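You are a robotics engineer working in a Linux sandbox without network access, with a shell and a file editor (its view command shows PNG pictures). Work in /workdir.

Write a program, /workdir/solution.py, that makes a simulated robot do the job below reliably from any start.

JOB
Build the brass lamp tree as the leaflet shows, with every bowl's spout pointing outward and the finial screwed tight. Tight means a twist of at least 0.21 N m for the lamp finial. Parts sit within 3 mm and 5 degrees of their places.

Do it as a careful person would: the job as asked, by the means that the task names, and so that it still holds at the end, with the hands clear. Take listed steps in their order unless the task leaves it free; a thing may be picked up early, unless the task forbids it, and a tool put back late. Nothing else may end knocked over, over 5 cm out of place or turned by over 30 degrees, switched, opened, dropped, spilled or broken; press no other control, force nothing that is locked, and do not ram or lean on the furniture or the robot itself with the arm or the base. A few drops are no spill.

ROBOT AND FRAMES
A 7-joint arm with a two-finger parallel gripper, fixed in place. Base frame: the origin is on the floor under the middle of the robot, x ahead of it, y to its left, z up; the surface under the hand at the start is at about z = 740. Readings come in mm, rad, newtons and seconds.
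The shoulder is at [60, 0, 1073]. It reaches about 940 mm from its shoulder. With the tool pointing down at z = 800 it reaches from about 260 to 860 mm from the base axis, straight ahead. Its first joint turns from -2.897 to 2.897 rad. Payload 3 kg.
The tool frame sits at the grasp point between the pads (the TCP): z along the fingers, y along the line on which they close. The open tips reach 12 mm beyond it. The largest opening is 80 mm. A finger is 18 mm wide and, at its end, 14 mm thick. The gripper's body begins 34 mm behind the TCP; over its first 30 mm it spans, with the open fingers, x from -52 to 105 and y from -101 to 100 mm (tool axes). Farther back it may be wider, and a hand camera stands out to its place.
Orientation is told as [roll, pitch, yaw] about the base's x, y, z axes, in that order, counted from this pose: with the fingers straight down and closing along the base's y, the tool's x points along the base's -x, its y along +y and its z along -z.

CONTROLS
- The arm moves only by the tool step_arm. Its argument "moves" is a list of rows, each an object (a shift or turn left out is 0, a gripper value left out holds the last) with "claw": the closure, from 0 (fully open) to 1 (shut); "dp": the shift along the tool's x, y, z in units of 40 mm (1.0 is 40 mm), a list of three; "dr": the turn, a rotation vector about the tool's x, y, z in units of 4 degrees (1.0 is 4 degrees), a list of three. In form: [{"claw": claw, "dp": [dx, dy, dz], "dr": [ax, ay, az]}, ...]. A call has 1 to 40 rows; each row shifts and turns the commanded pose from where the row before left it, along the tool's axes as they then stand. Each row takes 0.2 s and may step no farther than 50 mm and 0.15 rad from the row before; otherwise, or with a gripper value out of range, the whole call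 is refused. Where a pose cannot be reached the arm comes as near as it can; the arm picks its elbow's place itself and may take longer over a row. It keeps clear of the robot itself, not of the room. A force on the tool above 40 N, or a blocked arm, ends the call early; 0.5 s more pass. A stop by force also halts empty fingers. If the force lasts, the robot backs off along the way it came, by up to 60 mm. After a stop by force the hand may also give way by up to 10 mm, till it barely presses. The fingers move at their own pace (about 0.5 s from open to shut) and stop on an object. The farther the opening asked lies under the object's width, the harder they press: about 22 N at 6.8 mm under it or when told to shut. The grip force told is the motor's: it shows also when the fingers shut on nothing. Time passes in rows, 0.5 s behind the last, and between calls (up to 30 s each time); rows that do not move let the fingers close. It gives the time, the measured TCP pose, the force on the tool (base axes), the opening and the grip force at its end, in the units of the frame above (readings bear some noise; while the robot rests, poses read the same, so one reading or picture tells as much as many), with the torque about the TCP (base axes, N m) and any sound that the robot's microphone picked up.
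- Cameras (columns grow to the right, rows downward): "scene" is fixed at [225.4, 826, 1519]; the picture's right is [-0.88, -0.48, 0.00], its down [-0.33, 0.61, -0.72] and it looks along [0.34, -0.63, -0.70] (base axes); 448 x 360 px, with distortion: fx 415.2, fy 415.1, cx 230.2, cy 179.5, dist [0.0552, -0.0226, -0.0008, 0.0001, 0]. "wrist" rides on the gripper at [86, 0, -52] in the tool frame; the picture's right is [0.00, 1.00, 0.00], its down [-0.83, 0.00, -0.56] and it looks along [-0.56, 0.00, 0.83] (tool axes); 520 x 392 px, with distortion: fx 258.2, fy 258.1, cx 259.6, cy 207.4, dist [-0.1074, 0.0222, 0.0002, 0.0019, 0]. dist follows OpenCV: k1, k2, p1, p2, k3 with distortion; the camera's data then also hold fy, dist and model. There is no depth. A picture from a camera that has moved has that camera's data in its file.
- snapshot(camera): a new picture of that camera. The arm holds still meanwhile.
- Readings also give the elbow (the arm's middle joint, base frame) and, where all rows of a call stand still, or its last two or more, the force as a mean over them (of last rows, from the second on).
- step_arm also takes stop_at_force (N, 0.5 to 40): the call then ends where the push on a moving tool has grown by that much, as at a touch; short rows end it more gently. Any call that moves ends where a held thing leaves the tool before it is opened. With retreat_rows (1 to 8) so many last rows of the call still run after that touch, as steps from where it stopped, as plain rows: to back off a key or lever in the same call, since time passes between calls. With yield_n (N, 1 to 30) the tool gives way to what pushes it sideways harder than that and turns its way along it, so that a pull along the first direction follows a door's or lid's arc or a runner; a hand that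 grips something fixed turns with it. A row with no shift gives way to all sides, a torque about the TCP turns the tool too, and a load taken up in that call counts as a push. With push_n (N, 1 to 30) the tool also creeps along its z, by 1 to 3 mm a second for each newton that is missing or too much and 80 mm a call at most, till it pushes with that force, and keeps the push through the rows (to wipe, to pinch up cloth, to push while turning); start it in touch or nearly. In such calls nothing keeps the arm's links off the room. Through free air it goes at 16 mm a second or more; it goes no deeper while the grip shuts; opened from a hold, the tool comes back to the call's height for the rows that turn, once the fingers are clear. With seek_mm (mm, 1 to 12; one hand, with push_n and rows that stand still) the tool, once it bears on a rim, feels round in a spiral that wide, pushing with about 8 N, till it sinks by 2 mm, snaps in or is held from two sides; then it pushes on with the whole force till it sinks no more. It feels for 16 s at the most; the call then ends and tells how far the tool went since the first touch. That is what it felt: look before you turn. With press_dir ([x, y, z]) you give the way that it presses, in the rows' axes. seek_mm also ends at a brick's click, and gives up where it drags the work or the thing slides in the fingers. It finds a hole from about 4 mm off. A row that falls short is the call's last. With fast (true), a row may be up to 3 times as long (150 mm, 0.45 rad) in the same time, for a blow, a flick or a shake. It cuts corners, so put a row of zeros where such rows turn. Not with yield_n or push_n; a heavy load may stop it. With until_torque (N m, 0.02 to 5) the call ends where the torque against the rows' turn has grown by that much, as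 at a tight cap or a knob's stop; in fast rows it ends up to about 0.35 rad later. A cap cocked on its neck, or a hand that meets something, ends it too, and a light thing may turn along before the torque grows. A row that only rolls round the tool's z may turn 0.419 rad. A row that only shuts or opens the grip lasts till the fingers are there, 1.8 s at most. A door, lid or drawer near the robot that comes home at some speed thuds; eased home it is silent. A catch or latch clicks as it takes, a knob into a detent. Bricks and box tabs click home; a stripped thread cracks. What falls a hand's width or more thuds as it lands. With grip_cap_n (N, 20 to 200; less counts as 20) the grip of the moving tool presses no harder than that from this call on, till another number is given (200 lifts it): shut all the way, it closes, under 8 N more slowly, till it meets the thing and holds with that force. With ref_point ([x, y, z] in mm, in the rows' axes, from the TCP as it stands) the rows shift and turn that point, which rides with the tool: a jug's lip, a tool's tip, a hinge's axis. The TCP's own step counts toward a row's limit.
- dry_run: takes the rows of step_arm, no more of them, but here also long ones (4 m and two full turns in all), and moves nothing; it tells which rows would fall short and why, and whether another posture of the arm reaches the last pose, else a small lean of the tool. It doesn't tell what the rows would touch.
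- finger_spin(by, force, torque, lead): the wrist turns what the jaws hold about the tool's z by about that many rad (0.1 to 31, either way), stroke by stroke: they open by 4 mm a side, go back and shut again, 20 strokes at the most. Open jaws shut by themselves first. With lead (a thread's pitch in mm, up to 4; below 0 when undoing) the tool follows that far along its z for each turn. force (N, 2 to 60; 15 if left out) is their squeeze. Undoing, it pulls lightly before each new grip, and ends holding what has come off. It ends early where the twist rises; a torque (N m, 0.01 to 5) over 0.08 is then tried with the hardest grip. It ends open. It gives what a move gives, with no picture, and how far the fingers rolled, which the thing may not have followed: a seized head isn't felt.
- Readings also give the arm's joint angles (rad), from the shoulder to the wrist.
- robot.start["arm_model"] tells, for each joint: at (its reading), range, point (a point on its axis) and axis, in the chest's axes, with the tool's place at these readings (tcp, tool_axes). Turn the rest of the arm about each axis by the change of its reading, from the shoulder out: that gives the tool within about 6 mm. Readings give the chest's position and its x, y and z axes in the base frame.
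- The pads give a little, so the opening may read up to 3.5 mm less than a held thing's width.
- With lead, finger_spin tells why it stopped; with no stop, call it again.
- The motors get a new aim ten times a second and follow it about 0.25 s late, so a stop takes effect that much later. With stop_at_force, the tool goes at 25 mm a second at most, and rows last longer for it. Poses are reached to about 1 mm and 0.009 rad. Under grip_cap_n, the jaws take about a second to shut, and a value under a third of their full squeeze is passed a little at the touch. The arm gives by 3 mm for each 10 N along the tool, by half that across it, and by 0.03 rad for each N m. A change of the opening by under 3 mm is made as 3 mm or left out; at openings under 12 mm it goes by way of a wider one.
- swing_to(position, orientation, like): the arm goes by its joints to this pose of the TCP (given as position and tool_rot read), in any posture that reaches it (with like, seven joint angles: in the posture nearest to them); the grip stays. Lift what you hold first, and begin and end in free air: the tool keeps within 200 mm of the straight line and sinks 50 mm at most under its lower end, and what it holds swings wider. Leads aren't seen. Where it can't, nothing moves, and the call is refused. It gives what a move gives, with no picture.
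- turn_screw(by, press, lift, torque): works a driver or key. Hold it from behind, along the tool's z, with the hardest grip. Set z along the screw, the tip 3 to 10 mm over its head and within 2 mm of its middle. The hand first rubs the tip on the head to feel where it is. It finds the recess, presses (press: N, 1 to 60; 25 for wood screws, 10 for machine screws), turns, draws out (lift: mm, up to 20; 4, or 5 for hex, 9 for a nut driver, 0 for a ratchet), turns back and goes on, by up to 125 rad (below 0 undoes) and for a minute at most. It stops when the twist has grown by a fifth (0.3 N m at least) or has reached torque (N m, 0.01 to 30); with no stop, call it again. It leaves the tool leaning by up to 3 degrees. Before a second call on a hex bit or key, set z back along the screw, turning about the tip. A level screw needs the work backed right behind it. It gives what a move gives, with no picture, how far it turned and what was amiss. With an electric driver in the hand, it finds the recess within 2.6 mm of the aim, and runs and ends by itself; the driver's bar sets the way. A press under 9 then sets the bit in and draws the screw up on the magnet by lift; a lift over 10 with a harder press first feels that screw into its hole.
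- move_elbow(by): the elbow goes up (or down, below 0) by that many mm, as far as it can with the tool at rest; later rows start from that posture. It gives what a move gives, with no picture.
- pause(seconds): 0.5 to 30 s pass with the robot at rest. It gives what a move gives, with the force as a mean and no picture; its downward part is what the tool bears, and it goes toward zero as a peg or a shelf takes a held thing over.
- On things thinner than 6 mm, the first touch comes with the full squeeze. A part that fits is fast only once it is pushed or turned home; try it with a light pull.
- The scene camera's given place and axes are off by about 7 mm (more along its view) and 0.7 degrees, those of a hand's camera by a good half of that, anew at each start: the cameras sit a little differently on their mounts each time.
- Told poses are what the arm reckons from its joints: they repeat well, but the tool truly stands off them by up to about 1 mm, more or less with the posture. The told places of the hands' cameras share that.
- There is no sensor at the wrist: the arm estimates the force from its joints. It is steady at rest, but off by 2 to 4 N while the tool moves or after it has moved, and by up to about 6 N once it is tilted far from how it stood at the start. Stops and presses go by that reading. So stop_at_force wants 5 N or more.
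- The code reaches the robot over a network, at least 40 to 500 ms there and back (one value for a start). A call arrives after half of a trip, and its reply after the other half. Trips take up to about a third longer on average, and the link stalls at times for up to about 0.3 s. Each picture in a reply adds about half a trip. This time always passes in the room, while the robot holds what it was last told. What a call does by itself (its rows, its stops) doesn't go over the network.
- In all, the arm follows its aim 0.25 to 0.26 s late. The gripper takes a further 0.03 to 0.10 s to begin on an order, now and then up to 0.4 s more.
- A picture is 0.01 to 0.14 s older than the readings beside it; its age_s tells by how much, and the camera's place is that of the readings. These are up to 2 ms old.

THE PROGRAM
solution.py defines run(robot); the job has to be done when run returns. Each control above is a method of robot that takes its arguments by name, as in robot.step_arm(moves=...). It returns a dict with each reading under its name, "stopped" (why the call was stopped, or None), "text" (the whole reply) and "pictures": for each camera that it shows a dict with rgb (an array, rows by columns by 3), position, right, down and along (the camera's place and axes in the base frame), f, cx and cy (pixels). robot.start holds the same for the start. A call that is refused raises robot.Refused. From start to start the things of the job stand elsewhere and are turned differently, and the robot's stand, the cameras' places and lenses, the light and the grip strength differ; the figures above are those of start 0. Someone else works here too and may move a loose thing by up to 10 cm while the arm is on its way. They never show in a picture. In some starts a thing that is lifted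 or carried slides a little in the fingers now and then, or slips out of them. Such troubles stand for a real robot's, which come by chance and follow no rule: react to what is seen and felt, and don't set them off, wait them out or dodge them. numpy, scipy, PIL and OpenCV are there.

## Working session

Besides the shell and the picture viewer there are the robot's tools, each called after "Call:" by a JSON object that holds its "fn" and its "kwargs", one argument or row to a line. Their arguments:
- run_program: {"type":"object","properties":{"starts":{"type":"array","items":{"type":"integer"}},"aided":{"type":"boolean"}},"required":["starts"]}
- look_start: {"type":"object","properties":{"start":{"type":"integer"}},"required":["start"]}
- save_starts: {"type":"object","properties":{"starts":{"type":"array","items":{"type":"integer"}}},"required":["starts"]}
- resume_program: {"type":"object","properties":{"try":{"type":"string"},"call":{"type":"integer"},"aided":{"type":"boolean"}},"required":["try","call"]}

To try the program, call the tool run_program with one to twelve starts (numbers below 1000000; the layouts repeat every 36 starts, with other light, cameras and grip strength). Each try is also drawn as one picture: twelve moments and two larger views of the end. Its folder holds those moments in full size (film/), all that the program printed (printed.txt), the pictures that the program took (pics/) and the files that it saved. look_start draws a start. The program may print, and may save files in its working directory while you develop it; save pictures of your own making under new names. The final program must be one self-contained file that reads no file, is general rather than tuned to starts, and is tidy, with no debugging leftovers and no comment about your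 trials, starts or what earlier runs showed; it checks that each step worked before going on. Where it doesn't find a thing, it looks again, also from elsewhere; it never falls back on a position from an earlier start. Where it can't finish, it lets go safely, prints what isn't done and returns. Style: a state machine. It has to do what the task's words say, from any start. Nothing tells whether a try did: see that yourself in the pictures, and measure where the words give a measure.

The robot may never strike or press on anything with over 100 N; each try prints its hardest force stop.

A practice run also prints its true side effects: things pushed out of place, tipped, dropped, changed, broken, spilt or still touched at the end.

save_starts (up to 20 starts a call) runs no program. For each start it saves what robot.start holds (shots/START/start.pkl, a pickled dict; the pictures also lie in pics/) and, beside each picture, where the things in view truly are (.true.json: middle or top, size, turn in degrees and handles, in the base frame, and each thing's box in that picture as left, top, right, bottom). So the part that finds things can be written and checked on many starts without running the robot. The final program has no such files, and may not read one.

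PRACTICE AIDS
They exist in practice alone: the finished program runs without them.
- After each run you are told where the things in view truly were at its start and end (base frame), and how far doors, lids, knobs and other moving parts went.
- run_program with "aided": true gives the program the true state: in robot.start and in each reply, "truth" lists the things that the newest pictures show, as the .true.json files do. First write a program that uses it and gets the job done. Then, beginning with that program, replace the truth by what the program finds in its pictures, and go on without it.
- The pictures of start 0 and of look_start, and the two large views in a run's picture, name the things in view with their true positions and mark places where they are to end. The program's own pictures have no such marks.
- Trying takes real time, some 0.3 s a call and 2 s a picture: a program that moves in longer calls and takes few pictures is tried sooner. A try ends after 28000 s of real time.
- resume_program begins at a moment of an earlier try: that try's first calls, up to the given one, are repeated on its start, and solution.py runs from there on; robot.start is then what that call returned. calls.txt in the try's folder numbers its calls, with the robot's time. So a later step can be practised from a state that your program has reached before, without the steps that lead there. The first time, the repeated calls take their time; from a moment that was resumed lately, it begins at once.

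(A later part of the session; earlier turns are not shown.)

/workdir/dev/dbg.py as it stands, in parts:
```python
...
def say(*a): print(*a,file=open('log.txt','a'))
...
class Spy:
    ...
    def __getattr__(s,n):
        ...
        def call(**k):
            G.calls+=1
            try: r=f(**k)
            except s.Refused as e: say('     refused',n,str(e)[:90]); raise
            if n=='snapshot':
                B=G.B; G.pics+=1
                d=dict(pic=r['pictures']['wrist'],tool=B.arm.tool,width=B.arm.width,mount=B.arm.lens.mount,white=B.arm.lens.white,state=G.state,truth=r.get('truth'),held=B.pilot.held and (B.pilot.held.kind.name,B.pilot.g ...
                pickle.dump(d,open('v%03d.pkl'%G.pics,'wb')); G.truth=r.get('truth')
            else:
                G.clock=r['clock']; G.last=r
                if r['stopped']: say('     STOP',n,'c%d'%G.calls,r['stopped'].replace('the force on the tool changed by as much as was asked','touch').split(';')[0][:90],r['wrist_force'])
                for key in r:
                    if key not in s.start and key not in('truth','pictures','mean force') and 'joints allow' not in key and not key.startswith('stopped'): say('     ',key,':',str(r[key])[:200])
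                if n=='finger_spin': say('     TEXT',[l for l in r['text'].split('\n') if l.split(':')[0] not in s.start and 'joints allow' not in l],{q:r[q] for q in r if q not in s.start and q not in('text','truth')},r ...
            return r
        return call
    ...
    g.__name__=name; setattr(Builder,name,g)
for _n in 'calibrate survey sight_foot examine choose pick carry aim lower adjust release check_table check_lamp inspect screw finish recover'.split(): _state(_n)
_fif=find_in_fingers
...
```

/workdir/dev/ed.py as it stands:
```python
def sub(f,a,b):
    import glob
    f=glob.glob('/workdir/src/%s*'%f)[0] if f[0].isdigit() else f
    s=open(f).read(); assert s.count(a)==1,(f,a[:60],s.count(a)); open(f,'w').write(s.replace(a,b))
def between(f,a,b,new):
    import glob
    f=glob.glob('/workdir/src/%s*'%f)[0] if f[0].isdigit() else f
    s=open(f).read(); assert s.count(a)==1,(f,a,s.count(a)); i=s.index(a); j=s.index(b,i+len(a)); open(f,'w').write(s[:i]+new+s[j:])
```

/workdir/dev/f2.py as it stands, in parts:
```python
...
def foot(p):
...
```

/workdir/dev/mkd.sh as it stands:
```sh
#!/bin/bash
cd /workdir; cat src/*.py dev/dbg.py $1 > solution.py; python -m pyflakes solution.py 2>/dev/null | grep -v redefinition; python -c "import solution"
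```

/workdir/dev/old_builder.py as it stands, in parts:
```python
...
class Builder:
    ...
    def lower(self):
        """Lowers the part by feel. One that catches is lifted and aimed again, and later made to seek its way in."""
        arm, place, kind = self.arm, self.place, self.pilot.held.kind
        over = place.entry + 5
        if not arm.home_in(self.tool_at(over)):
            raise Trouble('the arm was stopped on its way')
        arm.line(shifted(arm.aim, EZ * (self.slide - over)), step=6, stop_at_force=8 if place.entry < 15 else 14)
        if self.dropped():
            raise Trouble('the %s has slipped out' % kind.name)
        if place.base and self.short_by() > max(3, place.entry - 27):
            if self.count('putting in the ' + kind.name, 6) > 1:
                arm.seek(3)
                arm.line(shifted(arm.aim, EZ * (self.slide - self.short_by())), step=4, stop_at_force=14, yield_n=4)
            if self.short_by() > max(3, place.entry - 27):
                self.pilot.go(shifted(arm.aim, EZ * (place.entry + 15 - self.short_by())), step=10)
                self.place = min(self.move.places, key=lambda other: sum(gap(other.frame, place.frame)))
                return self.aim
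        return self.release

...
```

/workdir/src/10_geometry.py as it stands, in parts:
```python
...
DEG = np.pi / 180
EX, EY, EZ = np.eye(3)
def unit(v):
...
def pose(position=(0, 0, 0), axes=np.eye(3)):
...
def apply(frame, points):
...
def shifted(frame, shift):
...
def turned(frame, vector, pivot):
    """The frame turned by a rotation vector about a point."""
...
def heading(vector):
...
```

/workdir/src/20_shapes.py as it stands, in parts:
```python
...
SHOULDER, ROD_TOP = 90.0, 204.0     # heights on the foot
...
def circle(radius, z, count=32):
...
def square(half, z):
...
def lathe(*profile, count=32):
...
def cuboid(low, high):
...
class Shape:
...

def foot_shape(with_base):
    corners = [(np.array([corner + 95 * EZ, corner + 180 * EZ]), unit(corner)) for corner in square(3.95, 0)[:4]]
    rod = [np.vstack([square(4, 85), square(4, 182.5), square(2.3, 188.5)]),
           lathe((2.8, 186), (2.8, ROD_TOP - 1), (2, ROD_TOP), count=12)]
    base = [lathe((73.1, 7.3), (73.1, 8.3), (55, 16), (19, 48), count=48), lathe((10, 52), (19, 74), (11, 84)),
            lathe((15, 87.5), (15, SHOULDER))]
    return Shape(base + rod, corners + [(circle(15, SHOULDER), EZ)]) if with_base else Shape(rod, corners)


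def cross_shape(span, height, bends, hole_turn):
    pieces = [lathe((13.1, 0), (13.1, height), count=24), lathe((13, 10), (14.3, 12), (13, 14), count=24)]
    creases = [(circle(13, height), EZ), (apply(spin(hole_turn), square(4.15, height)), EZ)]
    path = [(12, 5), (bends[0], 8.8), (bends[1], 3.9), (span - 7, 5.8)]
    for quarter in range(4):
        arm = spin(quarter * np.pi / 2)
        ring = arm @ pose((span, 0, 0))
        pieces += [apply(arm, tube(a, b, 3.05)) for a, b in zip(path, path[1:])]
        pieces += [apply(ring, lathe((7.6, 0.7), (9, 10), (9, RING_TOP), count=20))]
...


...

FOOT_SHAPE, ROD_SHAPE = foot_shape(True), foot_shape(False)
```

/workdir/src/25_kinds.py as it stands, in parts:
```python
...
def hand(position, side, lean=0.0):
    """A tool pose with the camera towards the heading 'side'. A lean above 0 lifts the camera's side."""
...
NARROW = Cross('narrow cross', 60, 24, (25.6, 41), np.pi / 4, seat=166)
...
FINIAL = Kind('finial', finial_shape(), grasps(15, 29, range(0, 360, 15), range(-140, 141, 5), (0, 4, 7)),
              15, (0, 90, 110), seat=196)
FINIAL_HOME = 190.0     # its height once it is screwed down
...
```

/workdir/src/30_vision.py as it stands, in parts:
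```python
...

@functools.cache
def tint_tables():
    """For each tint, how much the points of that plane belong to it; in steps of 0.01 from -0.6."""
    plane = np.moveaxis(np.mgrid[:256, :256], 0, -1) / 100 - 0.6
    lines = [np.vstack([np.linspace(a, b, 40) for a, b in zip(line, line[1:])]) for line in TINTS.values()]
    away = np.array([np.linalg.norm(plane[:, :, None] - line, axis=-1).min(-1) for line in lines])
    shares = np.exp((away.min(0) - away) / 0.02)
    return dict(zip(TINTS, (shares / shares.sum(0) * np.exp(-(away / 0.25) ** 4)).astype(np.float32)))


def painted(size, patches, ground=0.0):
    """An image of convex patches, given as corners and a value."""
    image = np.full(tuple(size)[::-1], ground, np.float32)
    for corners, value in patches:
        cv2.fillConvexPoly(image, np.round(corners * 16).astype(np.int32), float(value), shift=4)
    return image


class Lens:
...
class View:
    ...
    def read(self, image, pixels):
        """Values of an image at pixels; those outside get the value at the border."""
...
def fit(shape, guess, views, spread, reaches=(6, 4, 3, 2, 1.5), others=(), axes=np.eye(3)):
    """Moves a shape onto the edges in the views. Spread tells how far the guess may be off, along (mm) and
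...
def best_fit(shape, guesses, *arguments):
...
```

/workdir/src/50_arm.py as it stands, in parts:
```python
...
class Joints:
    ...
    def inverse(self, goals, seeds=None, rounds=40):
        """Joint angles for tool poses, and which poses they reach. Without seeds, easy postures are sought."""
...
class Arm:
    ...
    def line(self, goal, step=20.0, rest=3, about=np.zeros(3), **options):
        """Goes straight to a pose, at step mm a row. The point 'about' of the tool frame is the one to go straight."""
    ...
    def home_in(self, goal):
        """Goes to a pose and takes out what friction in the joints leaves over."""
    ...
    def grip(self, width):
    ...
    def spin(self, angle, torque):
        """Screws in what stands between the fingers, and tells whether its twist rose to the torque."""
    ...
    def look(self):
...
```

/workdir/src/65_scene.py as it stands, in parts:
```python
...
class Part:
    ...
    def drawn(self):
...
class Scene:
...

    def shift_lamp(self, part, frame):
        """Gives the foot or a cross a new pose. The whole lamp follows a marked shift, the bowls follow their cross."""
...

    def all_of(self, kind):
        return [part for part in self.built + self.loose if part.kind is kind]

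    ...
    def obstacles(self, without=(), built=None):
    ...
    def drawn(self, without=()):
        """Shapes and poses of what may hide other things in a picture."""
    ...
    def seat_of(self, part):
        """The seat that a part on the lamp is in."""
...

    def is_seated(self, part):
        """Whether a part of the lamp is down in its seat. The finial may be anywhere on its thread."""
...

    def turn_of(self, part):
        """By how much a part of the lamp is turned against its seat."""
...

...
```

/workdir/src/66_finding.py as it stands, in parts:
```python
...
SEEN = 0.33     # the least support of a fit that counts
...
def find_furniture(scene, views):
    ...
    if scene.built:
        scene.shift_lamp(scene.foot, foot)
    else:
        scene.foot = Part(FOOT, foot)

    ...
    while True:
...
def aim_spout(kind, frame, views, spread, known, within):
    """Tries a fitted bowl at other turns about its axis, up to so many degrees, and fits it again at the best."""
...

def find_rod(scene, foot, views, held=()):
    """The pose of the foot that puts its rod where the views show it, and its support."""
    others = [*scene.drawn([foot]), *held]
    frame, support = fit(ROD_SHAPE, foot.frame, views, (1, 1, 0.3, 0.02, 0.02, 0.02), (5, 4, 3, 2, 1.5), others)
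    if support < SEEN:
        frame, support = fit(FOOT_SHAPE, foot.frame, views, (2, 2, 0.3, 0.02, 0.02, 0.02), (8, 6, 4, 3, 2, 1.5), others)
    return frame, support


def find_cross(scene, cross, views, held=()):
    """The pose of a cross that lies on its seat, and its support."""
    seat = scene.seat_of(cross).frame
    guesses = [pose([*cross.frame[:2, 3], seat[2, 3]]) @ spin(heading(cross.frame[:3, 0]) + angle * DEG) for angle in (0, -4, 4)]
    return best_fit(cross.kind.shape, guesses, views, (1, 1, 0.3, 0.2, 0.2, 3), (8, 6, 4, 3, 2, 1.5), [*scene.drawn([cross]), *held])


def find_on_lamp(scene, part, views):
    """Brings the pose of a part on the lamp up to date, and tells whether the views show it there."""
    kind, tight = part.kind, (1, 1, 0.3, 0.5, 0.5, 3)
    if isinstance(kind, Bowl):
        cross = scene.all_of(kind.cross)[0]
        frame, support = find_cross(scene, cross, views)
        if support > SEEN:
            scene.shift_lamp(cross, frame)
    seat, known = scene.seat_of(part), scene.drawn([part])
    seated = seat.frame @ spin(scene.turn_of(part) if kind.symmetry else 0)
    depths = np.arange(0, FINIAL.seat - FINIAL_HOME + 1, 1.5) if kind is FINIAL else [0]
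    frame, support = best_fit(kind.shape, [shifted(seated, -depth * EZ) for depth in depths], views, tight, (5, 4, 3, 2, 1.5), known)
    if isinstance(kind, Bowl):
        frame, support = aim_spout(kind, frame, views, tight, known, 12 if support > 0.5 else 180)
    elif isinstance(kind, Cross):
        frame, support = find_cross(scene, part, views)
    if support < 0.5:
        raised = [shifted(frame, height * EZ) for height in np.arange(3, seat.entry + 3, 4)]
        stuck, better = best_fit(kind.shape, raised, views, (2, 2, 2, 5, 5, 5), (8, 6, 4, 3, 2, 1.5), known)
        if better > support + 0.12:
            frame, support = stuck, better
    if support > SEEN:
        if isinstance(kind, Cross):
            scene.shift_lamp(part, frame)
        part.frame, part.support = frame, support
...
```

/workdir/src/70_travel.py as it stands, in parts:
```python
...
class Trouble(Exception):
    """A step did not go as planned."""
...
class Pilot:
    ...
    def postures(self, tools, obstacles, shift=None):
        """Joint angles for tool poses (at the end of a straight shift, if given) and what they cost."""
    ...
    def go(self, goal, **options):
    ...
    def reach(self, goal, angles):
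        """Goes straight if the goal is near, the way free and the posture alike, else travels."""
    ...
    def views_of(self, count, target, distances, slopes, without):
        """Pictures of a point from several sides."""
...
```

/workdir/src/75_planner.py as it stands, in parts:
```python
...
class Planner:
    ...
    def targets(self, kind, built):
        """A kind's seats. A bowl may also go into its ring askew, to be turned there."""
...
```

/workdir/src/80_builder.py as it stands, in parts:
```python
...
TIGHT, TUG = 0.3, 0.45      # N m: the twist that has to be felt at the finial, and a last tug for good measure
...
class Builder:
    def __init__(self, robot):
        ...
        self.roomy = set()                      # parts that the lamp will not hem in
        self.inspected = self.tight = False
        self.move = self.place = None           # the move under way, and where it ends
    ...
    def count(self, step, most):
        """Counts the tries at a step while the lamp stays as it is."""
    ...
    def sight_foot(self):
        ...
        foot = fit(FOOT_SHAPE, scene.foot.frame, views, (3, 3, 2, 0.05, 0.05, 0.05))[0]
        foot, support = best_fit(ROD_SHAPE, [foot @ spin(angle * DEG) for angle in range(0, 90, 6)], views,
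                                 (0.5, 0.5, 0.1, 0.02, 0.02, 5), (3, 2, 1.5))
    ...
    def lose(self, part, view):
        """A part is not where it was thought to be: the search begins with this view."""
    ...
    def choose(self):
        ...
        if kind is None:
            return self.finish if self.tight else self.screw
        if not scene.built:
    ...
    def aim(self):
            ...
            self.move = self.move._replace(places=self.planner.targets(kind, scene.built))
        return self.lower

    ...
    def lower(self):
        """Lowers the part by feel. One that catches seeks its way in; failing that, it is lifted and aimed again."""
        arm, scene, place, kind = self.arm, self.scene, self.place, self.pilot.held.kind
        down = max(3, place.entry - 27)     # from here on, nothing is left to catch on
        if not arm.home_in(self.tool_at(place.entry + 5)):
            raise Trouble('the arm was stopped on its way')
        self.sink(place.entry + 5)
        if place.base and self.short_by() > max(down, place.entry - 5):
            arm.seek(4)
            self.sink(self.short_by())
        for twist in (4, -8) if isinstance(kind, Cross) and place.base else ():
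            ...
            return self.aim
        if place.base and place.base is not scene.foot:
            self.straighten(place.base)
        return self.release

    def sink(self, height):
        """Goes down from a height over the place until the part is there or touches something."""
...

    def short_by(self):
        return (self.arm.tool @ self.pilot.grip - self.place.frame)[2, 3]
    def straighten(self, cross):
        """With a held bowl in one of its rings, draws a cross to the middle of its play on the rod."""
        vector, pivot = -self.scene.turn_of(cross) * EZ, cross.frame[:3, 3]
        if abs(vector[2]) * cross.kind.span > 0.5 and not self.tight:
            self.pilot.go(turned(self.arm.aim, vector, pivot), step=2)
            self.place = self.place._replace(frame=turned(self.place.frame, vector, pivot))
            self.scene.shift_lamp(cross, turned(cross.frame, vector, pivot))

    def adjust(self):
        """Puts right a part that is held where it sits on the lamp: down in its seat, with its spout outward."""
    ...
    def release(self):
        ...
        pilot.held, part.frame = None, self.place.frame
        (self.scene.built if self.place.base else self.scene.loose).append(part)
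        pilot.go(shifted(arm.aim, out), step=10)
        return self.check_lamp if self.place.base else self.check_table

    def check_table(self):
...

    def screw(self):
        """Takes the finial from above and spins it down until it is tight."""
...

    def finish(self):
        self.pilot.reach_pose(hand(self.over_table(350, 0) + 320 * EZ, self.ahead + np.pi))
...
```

View /workdir/v/a.png

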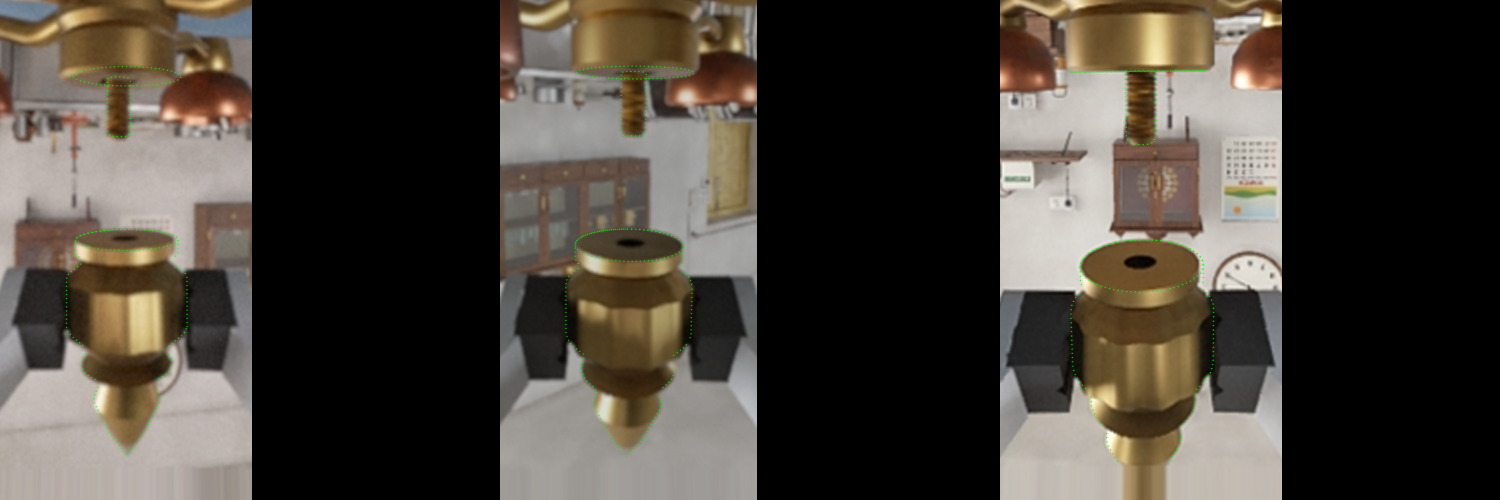

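```bash
cd /workdir && python - <<'EOF'
exec(open('dev/ed.py').read())
between('20','def foot_shape(with_base):','def cross_shape','''@functools.cache
def rod_shape(bottom):
    """The foot's rod, as far as it stands over a height."""
    thread = lathe((2.8, max(bottom, 186)), (2.8, ROD_TOP - 1), (2, ROD_TOP), count=12)
    if bottom > 180:
        return Shape([thread])
    corners = [(np.array([corner + (bottom + 5) * EZ, corner + 180 * EZ]), unit(corner)) for corner in square(3.95, 0)[:4]]
    return Shape([thread, np.vstack([square(4, bottom), square(4, 182.5), square(2.3, 188.5)])], corners)


def foot_shape():
    rod = rod_shape(SHOULDER)
    base = [lathe((73.1, 7.3), (73.1, 8.3), (55, 16), (19, 48), count=48), lathe((10, 52), (19, 74), (11, 84)),
            lathe((15, 87.5), (15, SHOULDER)), cuboid((-4, -4, 84), (4, 4, SHOULDER + 3))]
    return Shape(base + [rod.points[piece] for piece in rod.pieces], rod.creases + [(circle(15, SHOULDER), EZ)])


''')
sub('20',"FOOT_SHAPE, ROD_SHAPE = foot_shape(True), foot_shape(False)","FOOT_SHAPE = foot_shape()")
sub('80',"best_fit(ROD_SHAPE, [foot","best_fit(rod_shape(SHOULDER), [foot")
between('65','    def shift_lamp(self, part, frame):','    def all_of(','''    def shift_lamp(self, position):
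        """Takes the lamp to where its axis was found, if that is farther off than a picture may err."""
        shift = (position - self.foot.frame[:3, 3]) * [1, 1, 0]
        for part in [self.foot, *self.built] if np.linalg.norm(shift) > 2.5 else []:
            part.frame = shifted(part.frame, shift)

    def turn_cross(self, cross, frame):
        """Gives a cross on the rod the heading of a pose. Its bowls go along."""
        vector = (heading(frame[:3, 0]) - heading(cross.frame[:3, 0])) * EZ
        for part in self.built:
            if part is cross or isinstance(part.kind, Bowl) and part.kind.cross is cross.kind:
                part.frame = turned(part.frame, vector, self.foot.frame[:3, 3])

''')
between('65','    def is_seated(self, part):','    def turn_of(','''    def in_seat(self, part):
        """The pose that a part of the lamp has down in its seat, turned as it is."""
        return self.seat_of(part).frame @ spin(self.turn_of(part) if part.kind.symmetry else 0)

    def is_seated(self, part):
        """Whether a part of the lamp is down in its seat. The finial may be anywhere on its thread."""
        offset = (part.frame - self.seat_of(part).frame)[:3, 3]
        return np.linalg.norm(offset[:2]) < 6 and offset[2] < 3 and abs(part.frame[2, 2]) > np.cos(5 * DEG)

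''')
sub('66',"        scene.shift_lamp(scene.foot, foot)\n","        scene.shift_lamp(foot[:3, 3])\n")
s=open('src/66_finding.py').read(); i=s.index('def find_rod(')
open('src/66_finding.py','w').write(s[:i]+'''def find_rod(scene, foot, views, held=()):
    """The pose of the foot that puts its rod where the views show it, and its support. When only the rod's tip
    is left to see, the cross under it tells how far away it is."""
    guess, spread, least = foot.frame, 1.5, 0
    for cross in [part for part in scene.built if part.kind is NARROW]:
        frame, least = find_cross(scene, cross, views, held)
        guess, spread = shifted(guess, (frame - cross.frame)[:3, 3] * [1, 1, 0]), 0.5
    bottom = max([SHOULDER] + [part.kind.seat + part.kind.shape.points[:, 2].max() for part in scene.built])
    frame, support = fit(rod_shape(bottom), guess, views, (spread, spread, 0.3, 0.02, 0.02, 0.02), (6, 5, 4, 3, 2, 1.5),
                         [*scene.drawn([foot]), *held])
    return (frame, support) if support > SEEN else (guess, max(support, least))


def find_cross(scene, cross, views, held=()):
    """The pose of a cross that lies on its seat, and its support."""
    fits = [fit(cross.kind.shape, scene.in_seat(cross) @ spin(angle * DEG), views, (1, 1, 0.3, 0.2, 0.2, 2),
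                (8, 6, 4, 3, 2, 1.5), [*scene.drawn([cross]), *held]) for angle in (0, -4, 4)]
    return max(fits, key=lambda result: result[1] + 0.05 * (result is fits[0]))


def find_on_lamp(scene, part, views):
    """Brings the pose of a part on the lamp up to date, and tells whether the views show it there."""
    kind, known, spread = part.kind, scene.drawn([part]), (2, 2, 0.3, 0.5, 0.5, 3)
    if isinstance(kind, Cross):
        frame, support = find_cross(scene, part, views)
    else:
        depths = np.arange(0, FINIAL.seat - FINIAL_HOME + 1, 1.5) if kind is FINIAL else [0]
        guesses = [shifted(scene.in_seat(part), -depth * EZ) for depth in depths]
        frame, support = best_fit(kind.shape, guesses, views, spread, (10, 8, 6, 4, 3, 2, 1.5), known)
    if isinstance(kind, Bowl):
        frame, support = aim_spout(kind, frame, views, spread, known, 12 if support > 0.45 else 180)
    if support < 0.45:
        raised = [shifted(frame, height * EZ) for height in np.arange(3, scene.seat_of(part).entry + 3, 4)]
        stuck, better = best_fit(kind.shape, raised, views, (2, 2, 2, 5, 5, 5), (8, 6, 4, 3, 2, 1.5), known)
        if better > max(support + 0.12, 0.42):
            frame, support = stuck, better
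    if support > SEEN:
        part.frame, part.support = frame, support
        if scene.is_seated(part) and kind is not FINIAL:
            part.frame = scene.in_seat(part)
    return support > SEEN


''')
between('80','''            if support < SEEN:
                raise Trouble('the %s is not where it was' % place.base''','        return self.lower','''            if support < 0.22:
                raise Trouble('the %s is not where it was' % place.base.kind.name)
            self.place = place._replace(frame=base @ inverse(place.base.frame) @ place.frame)
            if isinstance(kind, Bowl) and support > 0.45:
                scene.turn_cross(place.base, base)
                self.move = self.move._replace(places=self.planner.targets(kind, scene.built))
''')
sub('80',"        if place.base and place.base is not scene.foot:\n","        if place.base and isinstance(kind, Bowl):\n")
sub('80',"        arm, scene, place, kind = self.arm, self.scene, self.place, self.pilot.held.kind\n        down","        arm, place, kind = self.arm, self.place, self.pilot.held.kind\n        down")
between('80','''        vector, pivot = -self.scene.turn_of(cross)''','    def adjust(','''        vector, pivot = -self.scene.turn_of(cross) * EZ, cross.frame[:3, 3]
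        if abs(vector[2]) * cross.kind.span > 0.6 and not self.tight:
            self.arm.home_in(turned(self.arm.tool, vector, pivot))
            self.place = self.place._replace(frame=turned(self.place.frame, vector, pivot))
            self.scene.turn_cross(cross, turned(cross.frame, vector, pivot))

''')
sub('80','''        (self.scene.built if self.place.base else self.scene.loose).append(part)
''','''        (self.scene.built if self.place.base else self.scene.loose).append(part)
        if self.place.base:
            part.frame = self.scene.in_seat(part)
''')
sub('80',"                scene.shift_lamp(cross, frame)\n","                scene.turn_cross(cross, frame)\n                scene.shift_lamp(frame[:3, 3])\n")
EOF
dev/mkd.sh; for s in 0 5 13; do grep -h "choose.*finial.*to lamp" runs/025_start$s/log.txt | head -1; done; W=120 dev/lg 025 5 260 1100 | grep -v "settle\|release\|base v\|choose v cpu0 $\| lamp v"| cut -c1-120 | head -90
```

```text
1248 c639 choose v cpu1  finial [470.8 135.0 754.1 y59.5 t89.2@60] cost 1.7 L34/0 w29 own 0.6 to lamp
1014 c557 choose v cpu1  finial [517.7 -89.3 760.9 y154.5 t110.4@-25] cost 2.0 L45/0 w29 own 0.6 to lamp
1433 c753 choose v cpu1  finial [586.1 -112.3 774.4 y105.5 t107.9@-75] cost 2.1 L47/0 w29 own 0.6 to lamp
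 STOP step_arm c143 stopped in row 5: the held thing left the tool [-0.8, 0.6, 0.1]
 275 c130 pick !! Trouble('the arm was stopped on its way')
 279 c143 recover v cpu0 
 305 c144 survey v44-50 cpu9 
 rod 1.5
 rod -0.6
 rod 0.0
 rod -0.3
 350 c166 sight_foot v51-58 cpu3 [631.9 -346.6 740.0 y42.4 t0.0@0]
 364 c190 examine v59-60 cpu2 finial [599.2 -443.1 760.3 y46.7 t108.6@-133] s0.55
 364 c198 examine v cpu1 -
 364 c198 choose v cpu2 finial [599.2 -443.1 760.3 y46.7 t108.6@-133] cost 6.4 L-3/0 w29 own 0.3 to table
 feel v62 d[-0.7 -0.1 0.4] r[ 0.8 -0.6 0.1] s0.63
 384 c198 pick v61-62 cpu1 w 28.2 F38
 393 c210 carry v cpu1 [516.3 -93.5 760.7 y160.0 t110.0@-20] L-3/0 slide 0 cost 1.9
 feel v63 d[-0. 0.1 0. ] r[0. 0.1 0.3] s0.60
 393 c213 aim v63-63 cpu1 [516.3 -93.5 760.7 y160.0 t110.0@-20]
 398 c214 lower v cpu0 short 0.3 F [-0.4, 0.6, 3.3]
 401 c218 check_table v64-64 cpu0 
 401 c219 choose v cpu3 copper bowl [443.1 -369.2 766.4 y93.4 t176.0@137] cost 9.8 L58/3 w8 own 0.0 to table
 feel v66 d[ 0.8 -0.1 0.5] r[-4.1 -1.9 -1.3] s0.93
 425 c219 pick v65-66 cpu1 w 6.5 F36
 433 c233 carry v cpu0 [379.6 -302.4 760.3 y176.5 t92.0@90] L-30/0 slide 0 cost 0.9
 feel v67 d[-0.1 0.1 -0.1] r[-0.1 -0.1 -0.1] s0.69
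 433 c236 aim v67-67 cpu1 [379.6 -302.4 760.3 y176.5 t92.0@90]
 442 c237 lower v cpu0 short 0.4 F [0.5, 0.8, 1.6]
 445 c244 check_table v68-68 cpu0 
 460 c245 examine v69-70 cpu6 copper bowl [380.4 -312.0 742.5 y-154.0 t48.6@-170] s0.67
 460 c254 examine v cpu0 -
 460 c254 choose v cpu6 wide cross [919.4 -219.1 756.7 y0.1 t0.0@161] cost 3.6 L50/0 w26 own 1.2 to lamp
 feel v72 d[ 0.5 0.9 -0. ] r[ 0.6 -0.2 -0.3] s0.56
 492 c254 pick v71-72 cpu2 w 27.2 F37
 503 c268 carry v cpu0 [631.9 -346.6 830.0 y-137.6 t0.0@0] L49/0 slide 0 cost 0.0
 feel v73 d[ 0.1 0.3 -0. ] r[ 0.1 -0.3 -0.2] s0.56
 505 c272 aim v73-73 cpu2 [631.8 -346.7 830.0 y-137.6 t0.0@60]
 STOP step_arm c279 stopped in row 28: touch [-0.3, -0.9, -2.4]
 520 c274 lower v cpu0 short 16.3 F [-0.3, -0.9, -2.4]
 524 c281 check_lamp v74-74 cpu0 
 536 c282 inspect v75-76 cpu1 
 536 c289 choose v cpu2 brass bowl [738.3 73.2 740.1 y-121.7 t0.0@-37] cost 0.1 L0/0 w42 own 0.0 to lamp
 feel v78 d[-0. 0.2 0.6] r[ 0.8 0.2 -0.7] s0.56
 561 c289 pick v77-78 cpu2 w 39.6 F37
 567 c303 carry v cpu0 [572.0 -282.0 832.7 y132.5 t0.1@131] L0/0 slide 0 cost 0.0
 feel v79 d[ 0.1 -0. 0. ] r[0.1 0.9 0.1] s0.58
 569 c306 aim v79-79 cpu1 [572.0 -282.0 831.9 y132.5 t0.1@90]
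 575 c308 lower v cpu0 short 0.5 F [-0.4, -1.1, 1.6]
 578 c312 check_lamp v80-80 cpu0 
 578 c313 choose v cpu2 brass bowl [661.0 -130.7 740.6 y-27.6 t0.0@166] cost 0.1 L0/0 w42 own 0.0 to lamp
 feel v82 d[ 0.1 0.7 -0.1] r[ 0.7 -0.2 0.5] s0.58
 604 c313 pick v81-82 cpu2 w 39.7 F37
 613 c327 carry v cpu0 [566.8 -406.2 832.7 y-137.8 t0.3@75] L0/0 slide 0 cost 0.0
 feel v83 d[ 0. -0.1 0. ] r[ 0.2 -0.2 0.1] s0.53
 614 c330 aim v83-83 cpu1 [566.9 -406.1 832.5 y-137.4 t0.4@139]
 624 c332 lower v cpu0 short 0.5 F [0.9, -0.2, 1.5]
 628 c339 check_lamp v84-84 cpu0 
 628 c340 choose v cpu2 brass bowl [800.9 25.7 740.3 y-170.2 t0.0@124] cost 0.1 L0/0 w42 own 0.0 to lamp
 feel v86 d[-0.1 0.1 0.6] r[ 0.4 -0.4 -0.9] s0.57
 650 c340 pick v85-86 cpu2 w 39.5 F37
 660 c354 carry v cpu0 [691.5 -411.1 832.9 y-47.5 t0.3@135] L0/0 slide 0 cost 0.0
 feel v87 d[ 0.3 -0.2 0.1] r[-0. -0.1 -0.2] s0.52
 661 c357 aim v87-87 cpu1 [689.9 -411.4 832.3 y-47.6 t0.1@-130]
 671 c359 lower v cpu0 short 1.1 F [0.4, -0.5, 2.4]
 675 c366 check_lamp v88-88 cpu0 
 675 c367 choose v cpu1 brass bowl [860.3 -80.8 745.9 y120.9 t0.0@-18] cost 1.4 L-9/0 w42 own 0.4 to lamp
 feel v90 d[-0.2 0.1 0.9] r[ 0.1 0.2 -0. ] s0.63
 700 c367 pick v89-90 cpu2 w 39.8 F36
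 706 c381 carry v cpu0 [696.1 -286.8 832.3 y42.3 t0.1@-153] L-10/0 slide 0 cost 0.0
 feel v91 d[0.1 0.3 0.2] r[-0.3 0.2 0. ] s0.53
 708 c384 aim v91-91 cpu1 [696.4 -288.1 832.3 y42.3 t0.0@104]
 718 c386 lower v cpu0 short -0.2 F [1.3, 0.0, 1.6]
 721 c393 check_lamp v92-92 cpu0 
 733 c394 inspect v93-94 cpu3 
 733 c401 choose v cpu2 stem [618.3 -580.1 757.0 y-1.6 t0.0@75] cost 1.6 L49/0 w32 own 0.3 to lamp
 feel v96 d[-0.3 0.2 -0. ] r[-0.2 0.6 0.1] s0.67
 761 c401 pick v95-96 cpu2 w 31.2 F37
 769 c415 carry v cpu0 [632.8 -345.0 856.0 y87.4 t0.0@0] L50/0 slide 0 cost 0.0
 feel v97 d[ 0. -0.1 0.1] r[-0.3 -0.1 0. ] s0.56
 771 c418 aim v97-97 cpu1 [632.0 -347.1 856.0 y87.4 t0.0@-108]
 786 c420 lower v cpu0 short 0.9 F [-0.3, 1.1, 1.7]
 790 c427 check_lamp v98-98 cpu0 
 790 c428 choose v cpu1 narrow cross [482.3 -704.6 756.8 y44.8 t0.0@145] cost 1.0 L15/0 w28 own 0.0 to lamp
 feel v100 d[-0.4 -1.3 0. ] r[-0.1 0.2 -0.2] s0.69
 816 c428 pick v99-100 cpu3 w 27.4 F37
 826 c443 carry v cpu1 [632.0 -347.1 906.0 y-92.6 t0.0@0] L14/0 slide 0 cost 0.0
 feel v101 d[-0. -0. 0.] r[-0.2 0.1 -0.2] s0.64
 828 c446 aim v101-101 cpu2 [631.6 -346.7 906.0 y-92.6 t0.0@-170]
 839 c448 lower v cpu0 short 0.7 F [0.2, 1.8, 2.4]
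 843 c455 check_lamp v102-102 cpu0 
 843 c456 choose v cpu1 copper bowl [380.4 -312.0 742.5 y-154.0 t48.6@-170] cost 1.1 L28/0 w36 own 0.5 to lamp
 feel v104 d[ 0.4 -0.3 -0.2] r[ 0. 0.3 -0.4] s0.71
```

```bash
cd /workdir && python - <<'EOF'
exec(open('dev/ed.py').read())
between('80','    def screw(self):','    def finish(self):','''    def check_finial(self):
        """Looks from two sides how far down the finial is. It is tight once it is home and its twist has been felt."""
        scene, finial = self.scene, self.scene.all_of(FINIAL)[0]
        views = self.pilot.views_of(2, finial.middle, (150, 190), (35, 45, 55), [finial])
        if not find_on_lamp(scene, finial, views):
            return self.lose(finial, views[0])
        if not self.twist_felt or finial.frame[2, 3] > scene.table + FINIAL_HOME + 2:
            return self.screw
        self.tight, self.inspected = True, False
        return self.choose

    def screw(self):
        """Takes the finial from above and spins it down until its twist rises."""
        arm, pilot, scene, finial = self.arm, self.pilot, self.scene, self.scene.all_of(FINIAL)[0]
        self.count('screwing down the finial', 5)
        home = apply(scene.foot.frame, EZ * (FINIAL_HOME + FINIAL.waist))
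        tools = np.array([hand(home, side * DEG) for side in range(0, 360, 10)])
        angles, cost = pilot.postures(tools, scene.obstacles([finial]), 60 * EZ)
        best = np.argmin(cost + np.abs(angles[:, 6] - arm.joints.middle_roll))
        arm.grip(44)
        pilot.reach(shifted(tools[best], 60 * EZ), angles[best])
        view = arm.look()
        frame, support = fit(FINIAL.shape, finial.frame, [view], (2, 2, 0.2, 0.1, 0.1, 0.1), others=scene.drawn([finial]))
        tool = pose(apply(frame if support > SEEN else finial.frame, FINIAL.waist * EZ), tools[best][:3, :3])
        arm.home_in(shifted(tool, 30 * EZ))
        pilot.go(shifted(arm.aim, -30 * EZ), step=5, stop_at_force=12)
        for _ in range(6):
            self.twist_felt = arm.spin(18, TIGHT)
            if self.twist_felt:
                arm.spin(1.5, TUG)
            if self.twist_felt or arm.tool[2, 3] < home[2] - 2:
                break
        arm.grip(44)
        pilot.go(shifted(arm.aim, 60 * EZ), step=10)
        return self.check_finial

''')
sub('80',"self.finish if self.tight else self.screw","self.finish if self.tight else self.check_finial")
sub('80',"self.inspected = self.tight = False","self.inspected = self.twist_felt = self.tight = False")
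between('80','    def sink(self, height):','    def short_by(','''    def sink(self):
        """Goes down until the part is in its place, or until a touch keeps it from getting any farther."""
        before = np.inf
        while self.short_by() < before - 3:
            before = self.short_by()
            if self.arm.line(shifted(self.arm.aim, EZ * (self.slide - before)), step=2.5 if before < 25 else 4, stop_at_force=9):
                break

''')
s=open('src/80_builder.py').read().replace("self.sink(place.entry + 5)","self.sink()").replace("self.sink(self.short_by())","self.sink()"); open('src/80_builder.py','w').write(s)
sub('dev/dbg.py',"inspect screw finish","inspect check_finial screw finish")
sub('dev/dbg.py',"say('     TEXT',[l for l in r['text'].split('\\n') if l.split(':')[0] not in s.start and 'joints allow' not in l],{q:r[q] for q in r if q not in s.start and q not in('text','truth')},r['position'])","say('     SPIN',k,r['stopped'],r.get('fingers rolled'),r.get('strokes'),r['position'],r['clock'])")
sub('dev/dbg.py',"if key not in s.start and key not in('truth','pictures','mean force')","if key not in s.start and key not in('truth','pictures','fingers rolled','strokes') and 'mean' not in key")
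EOF
dev/mkd.sh
```

```text
(no output)
```

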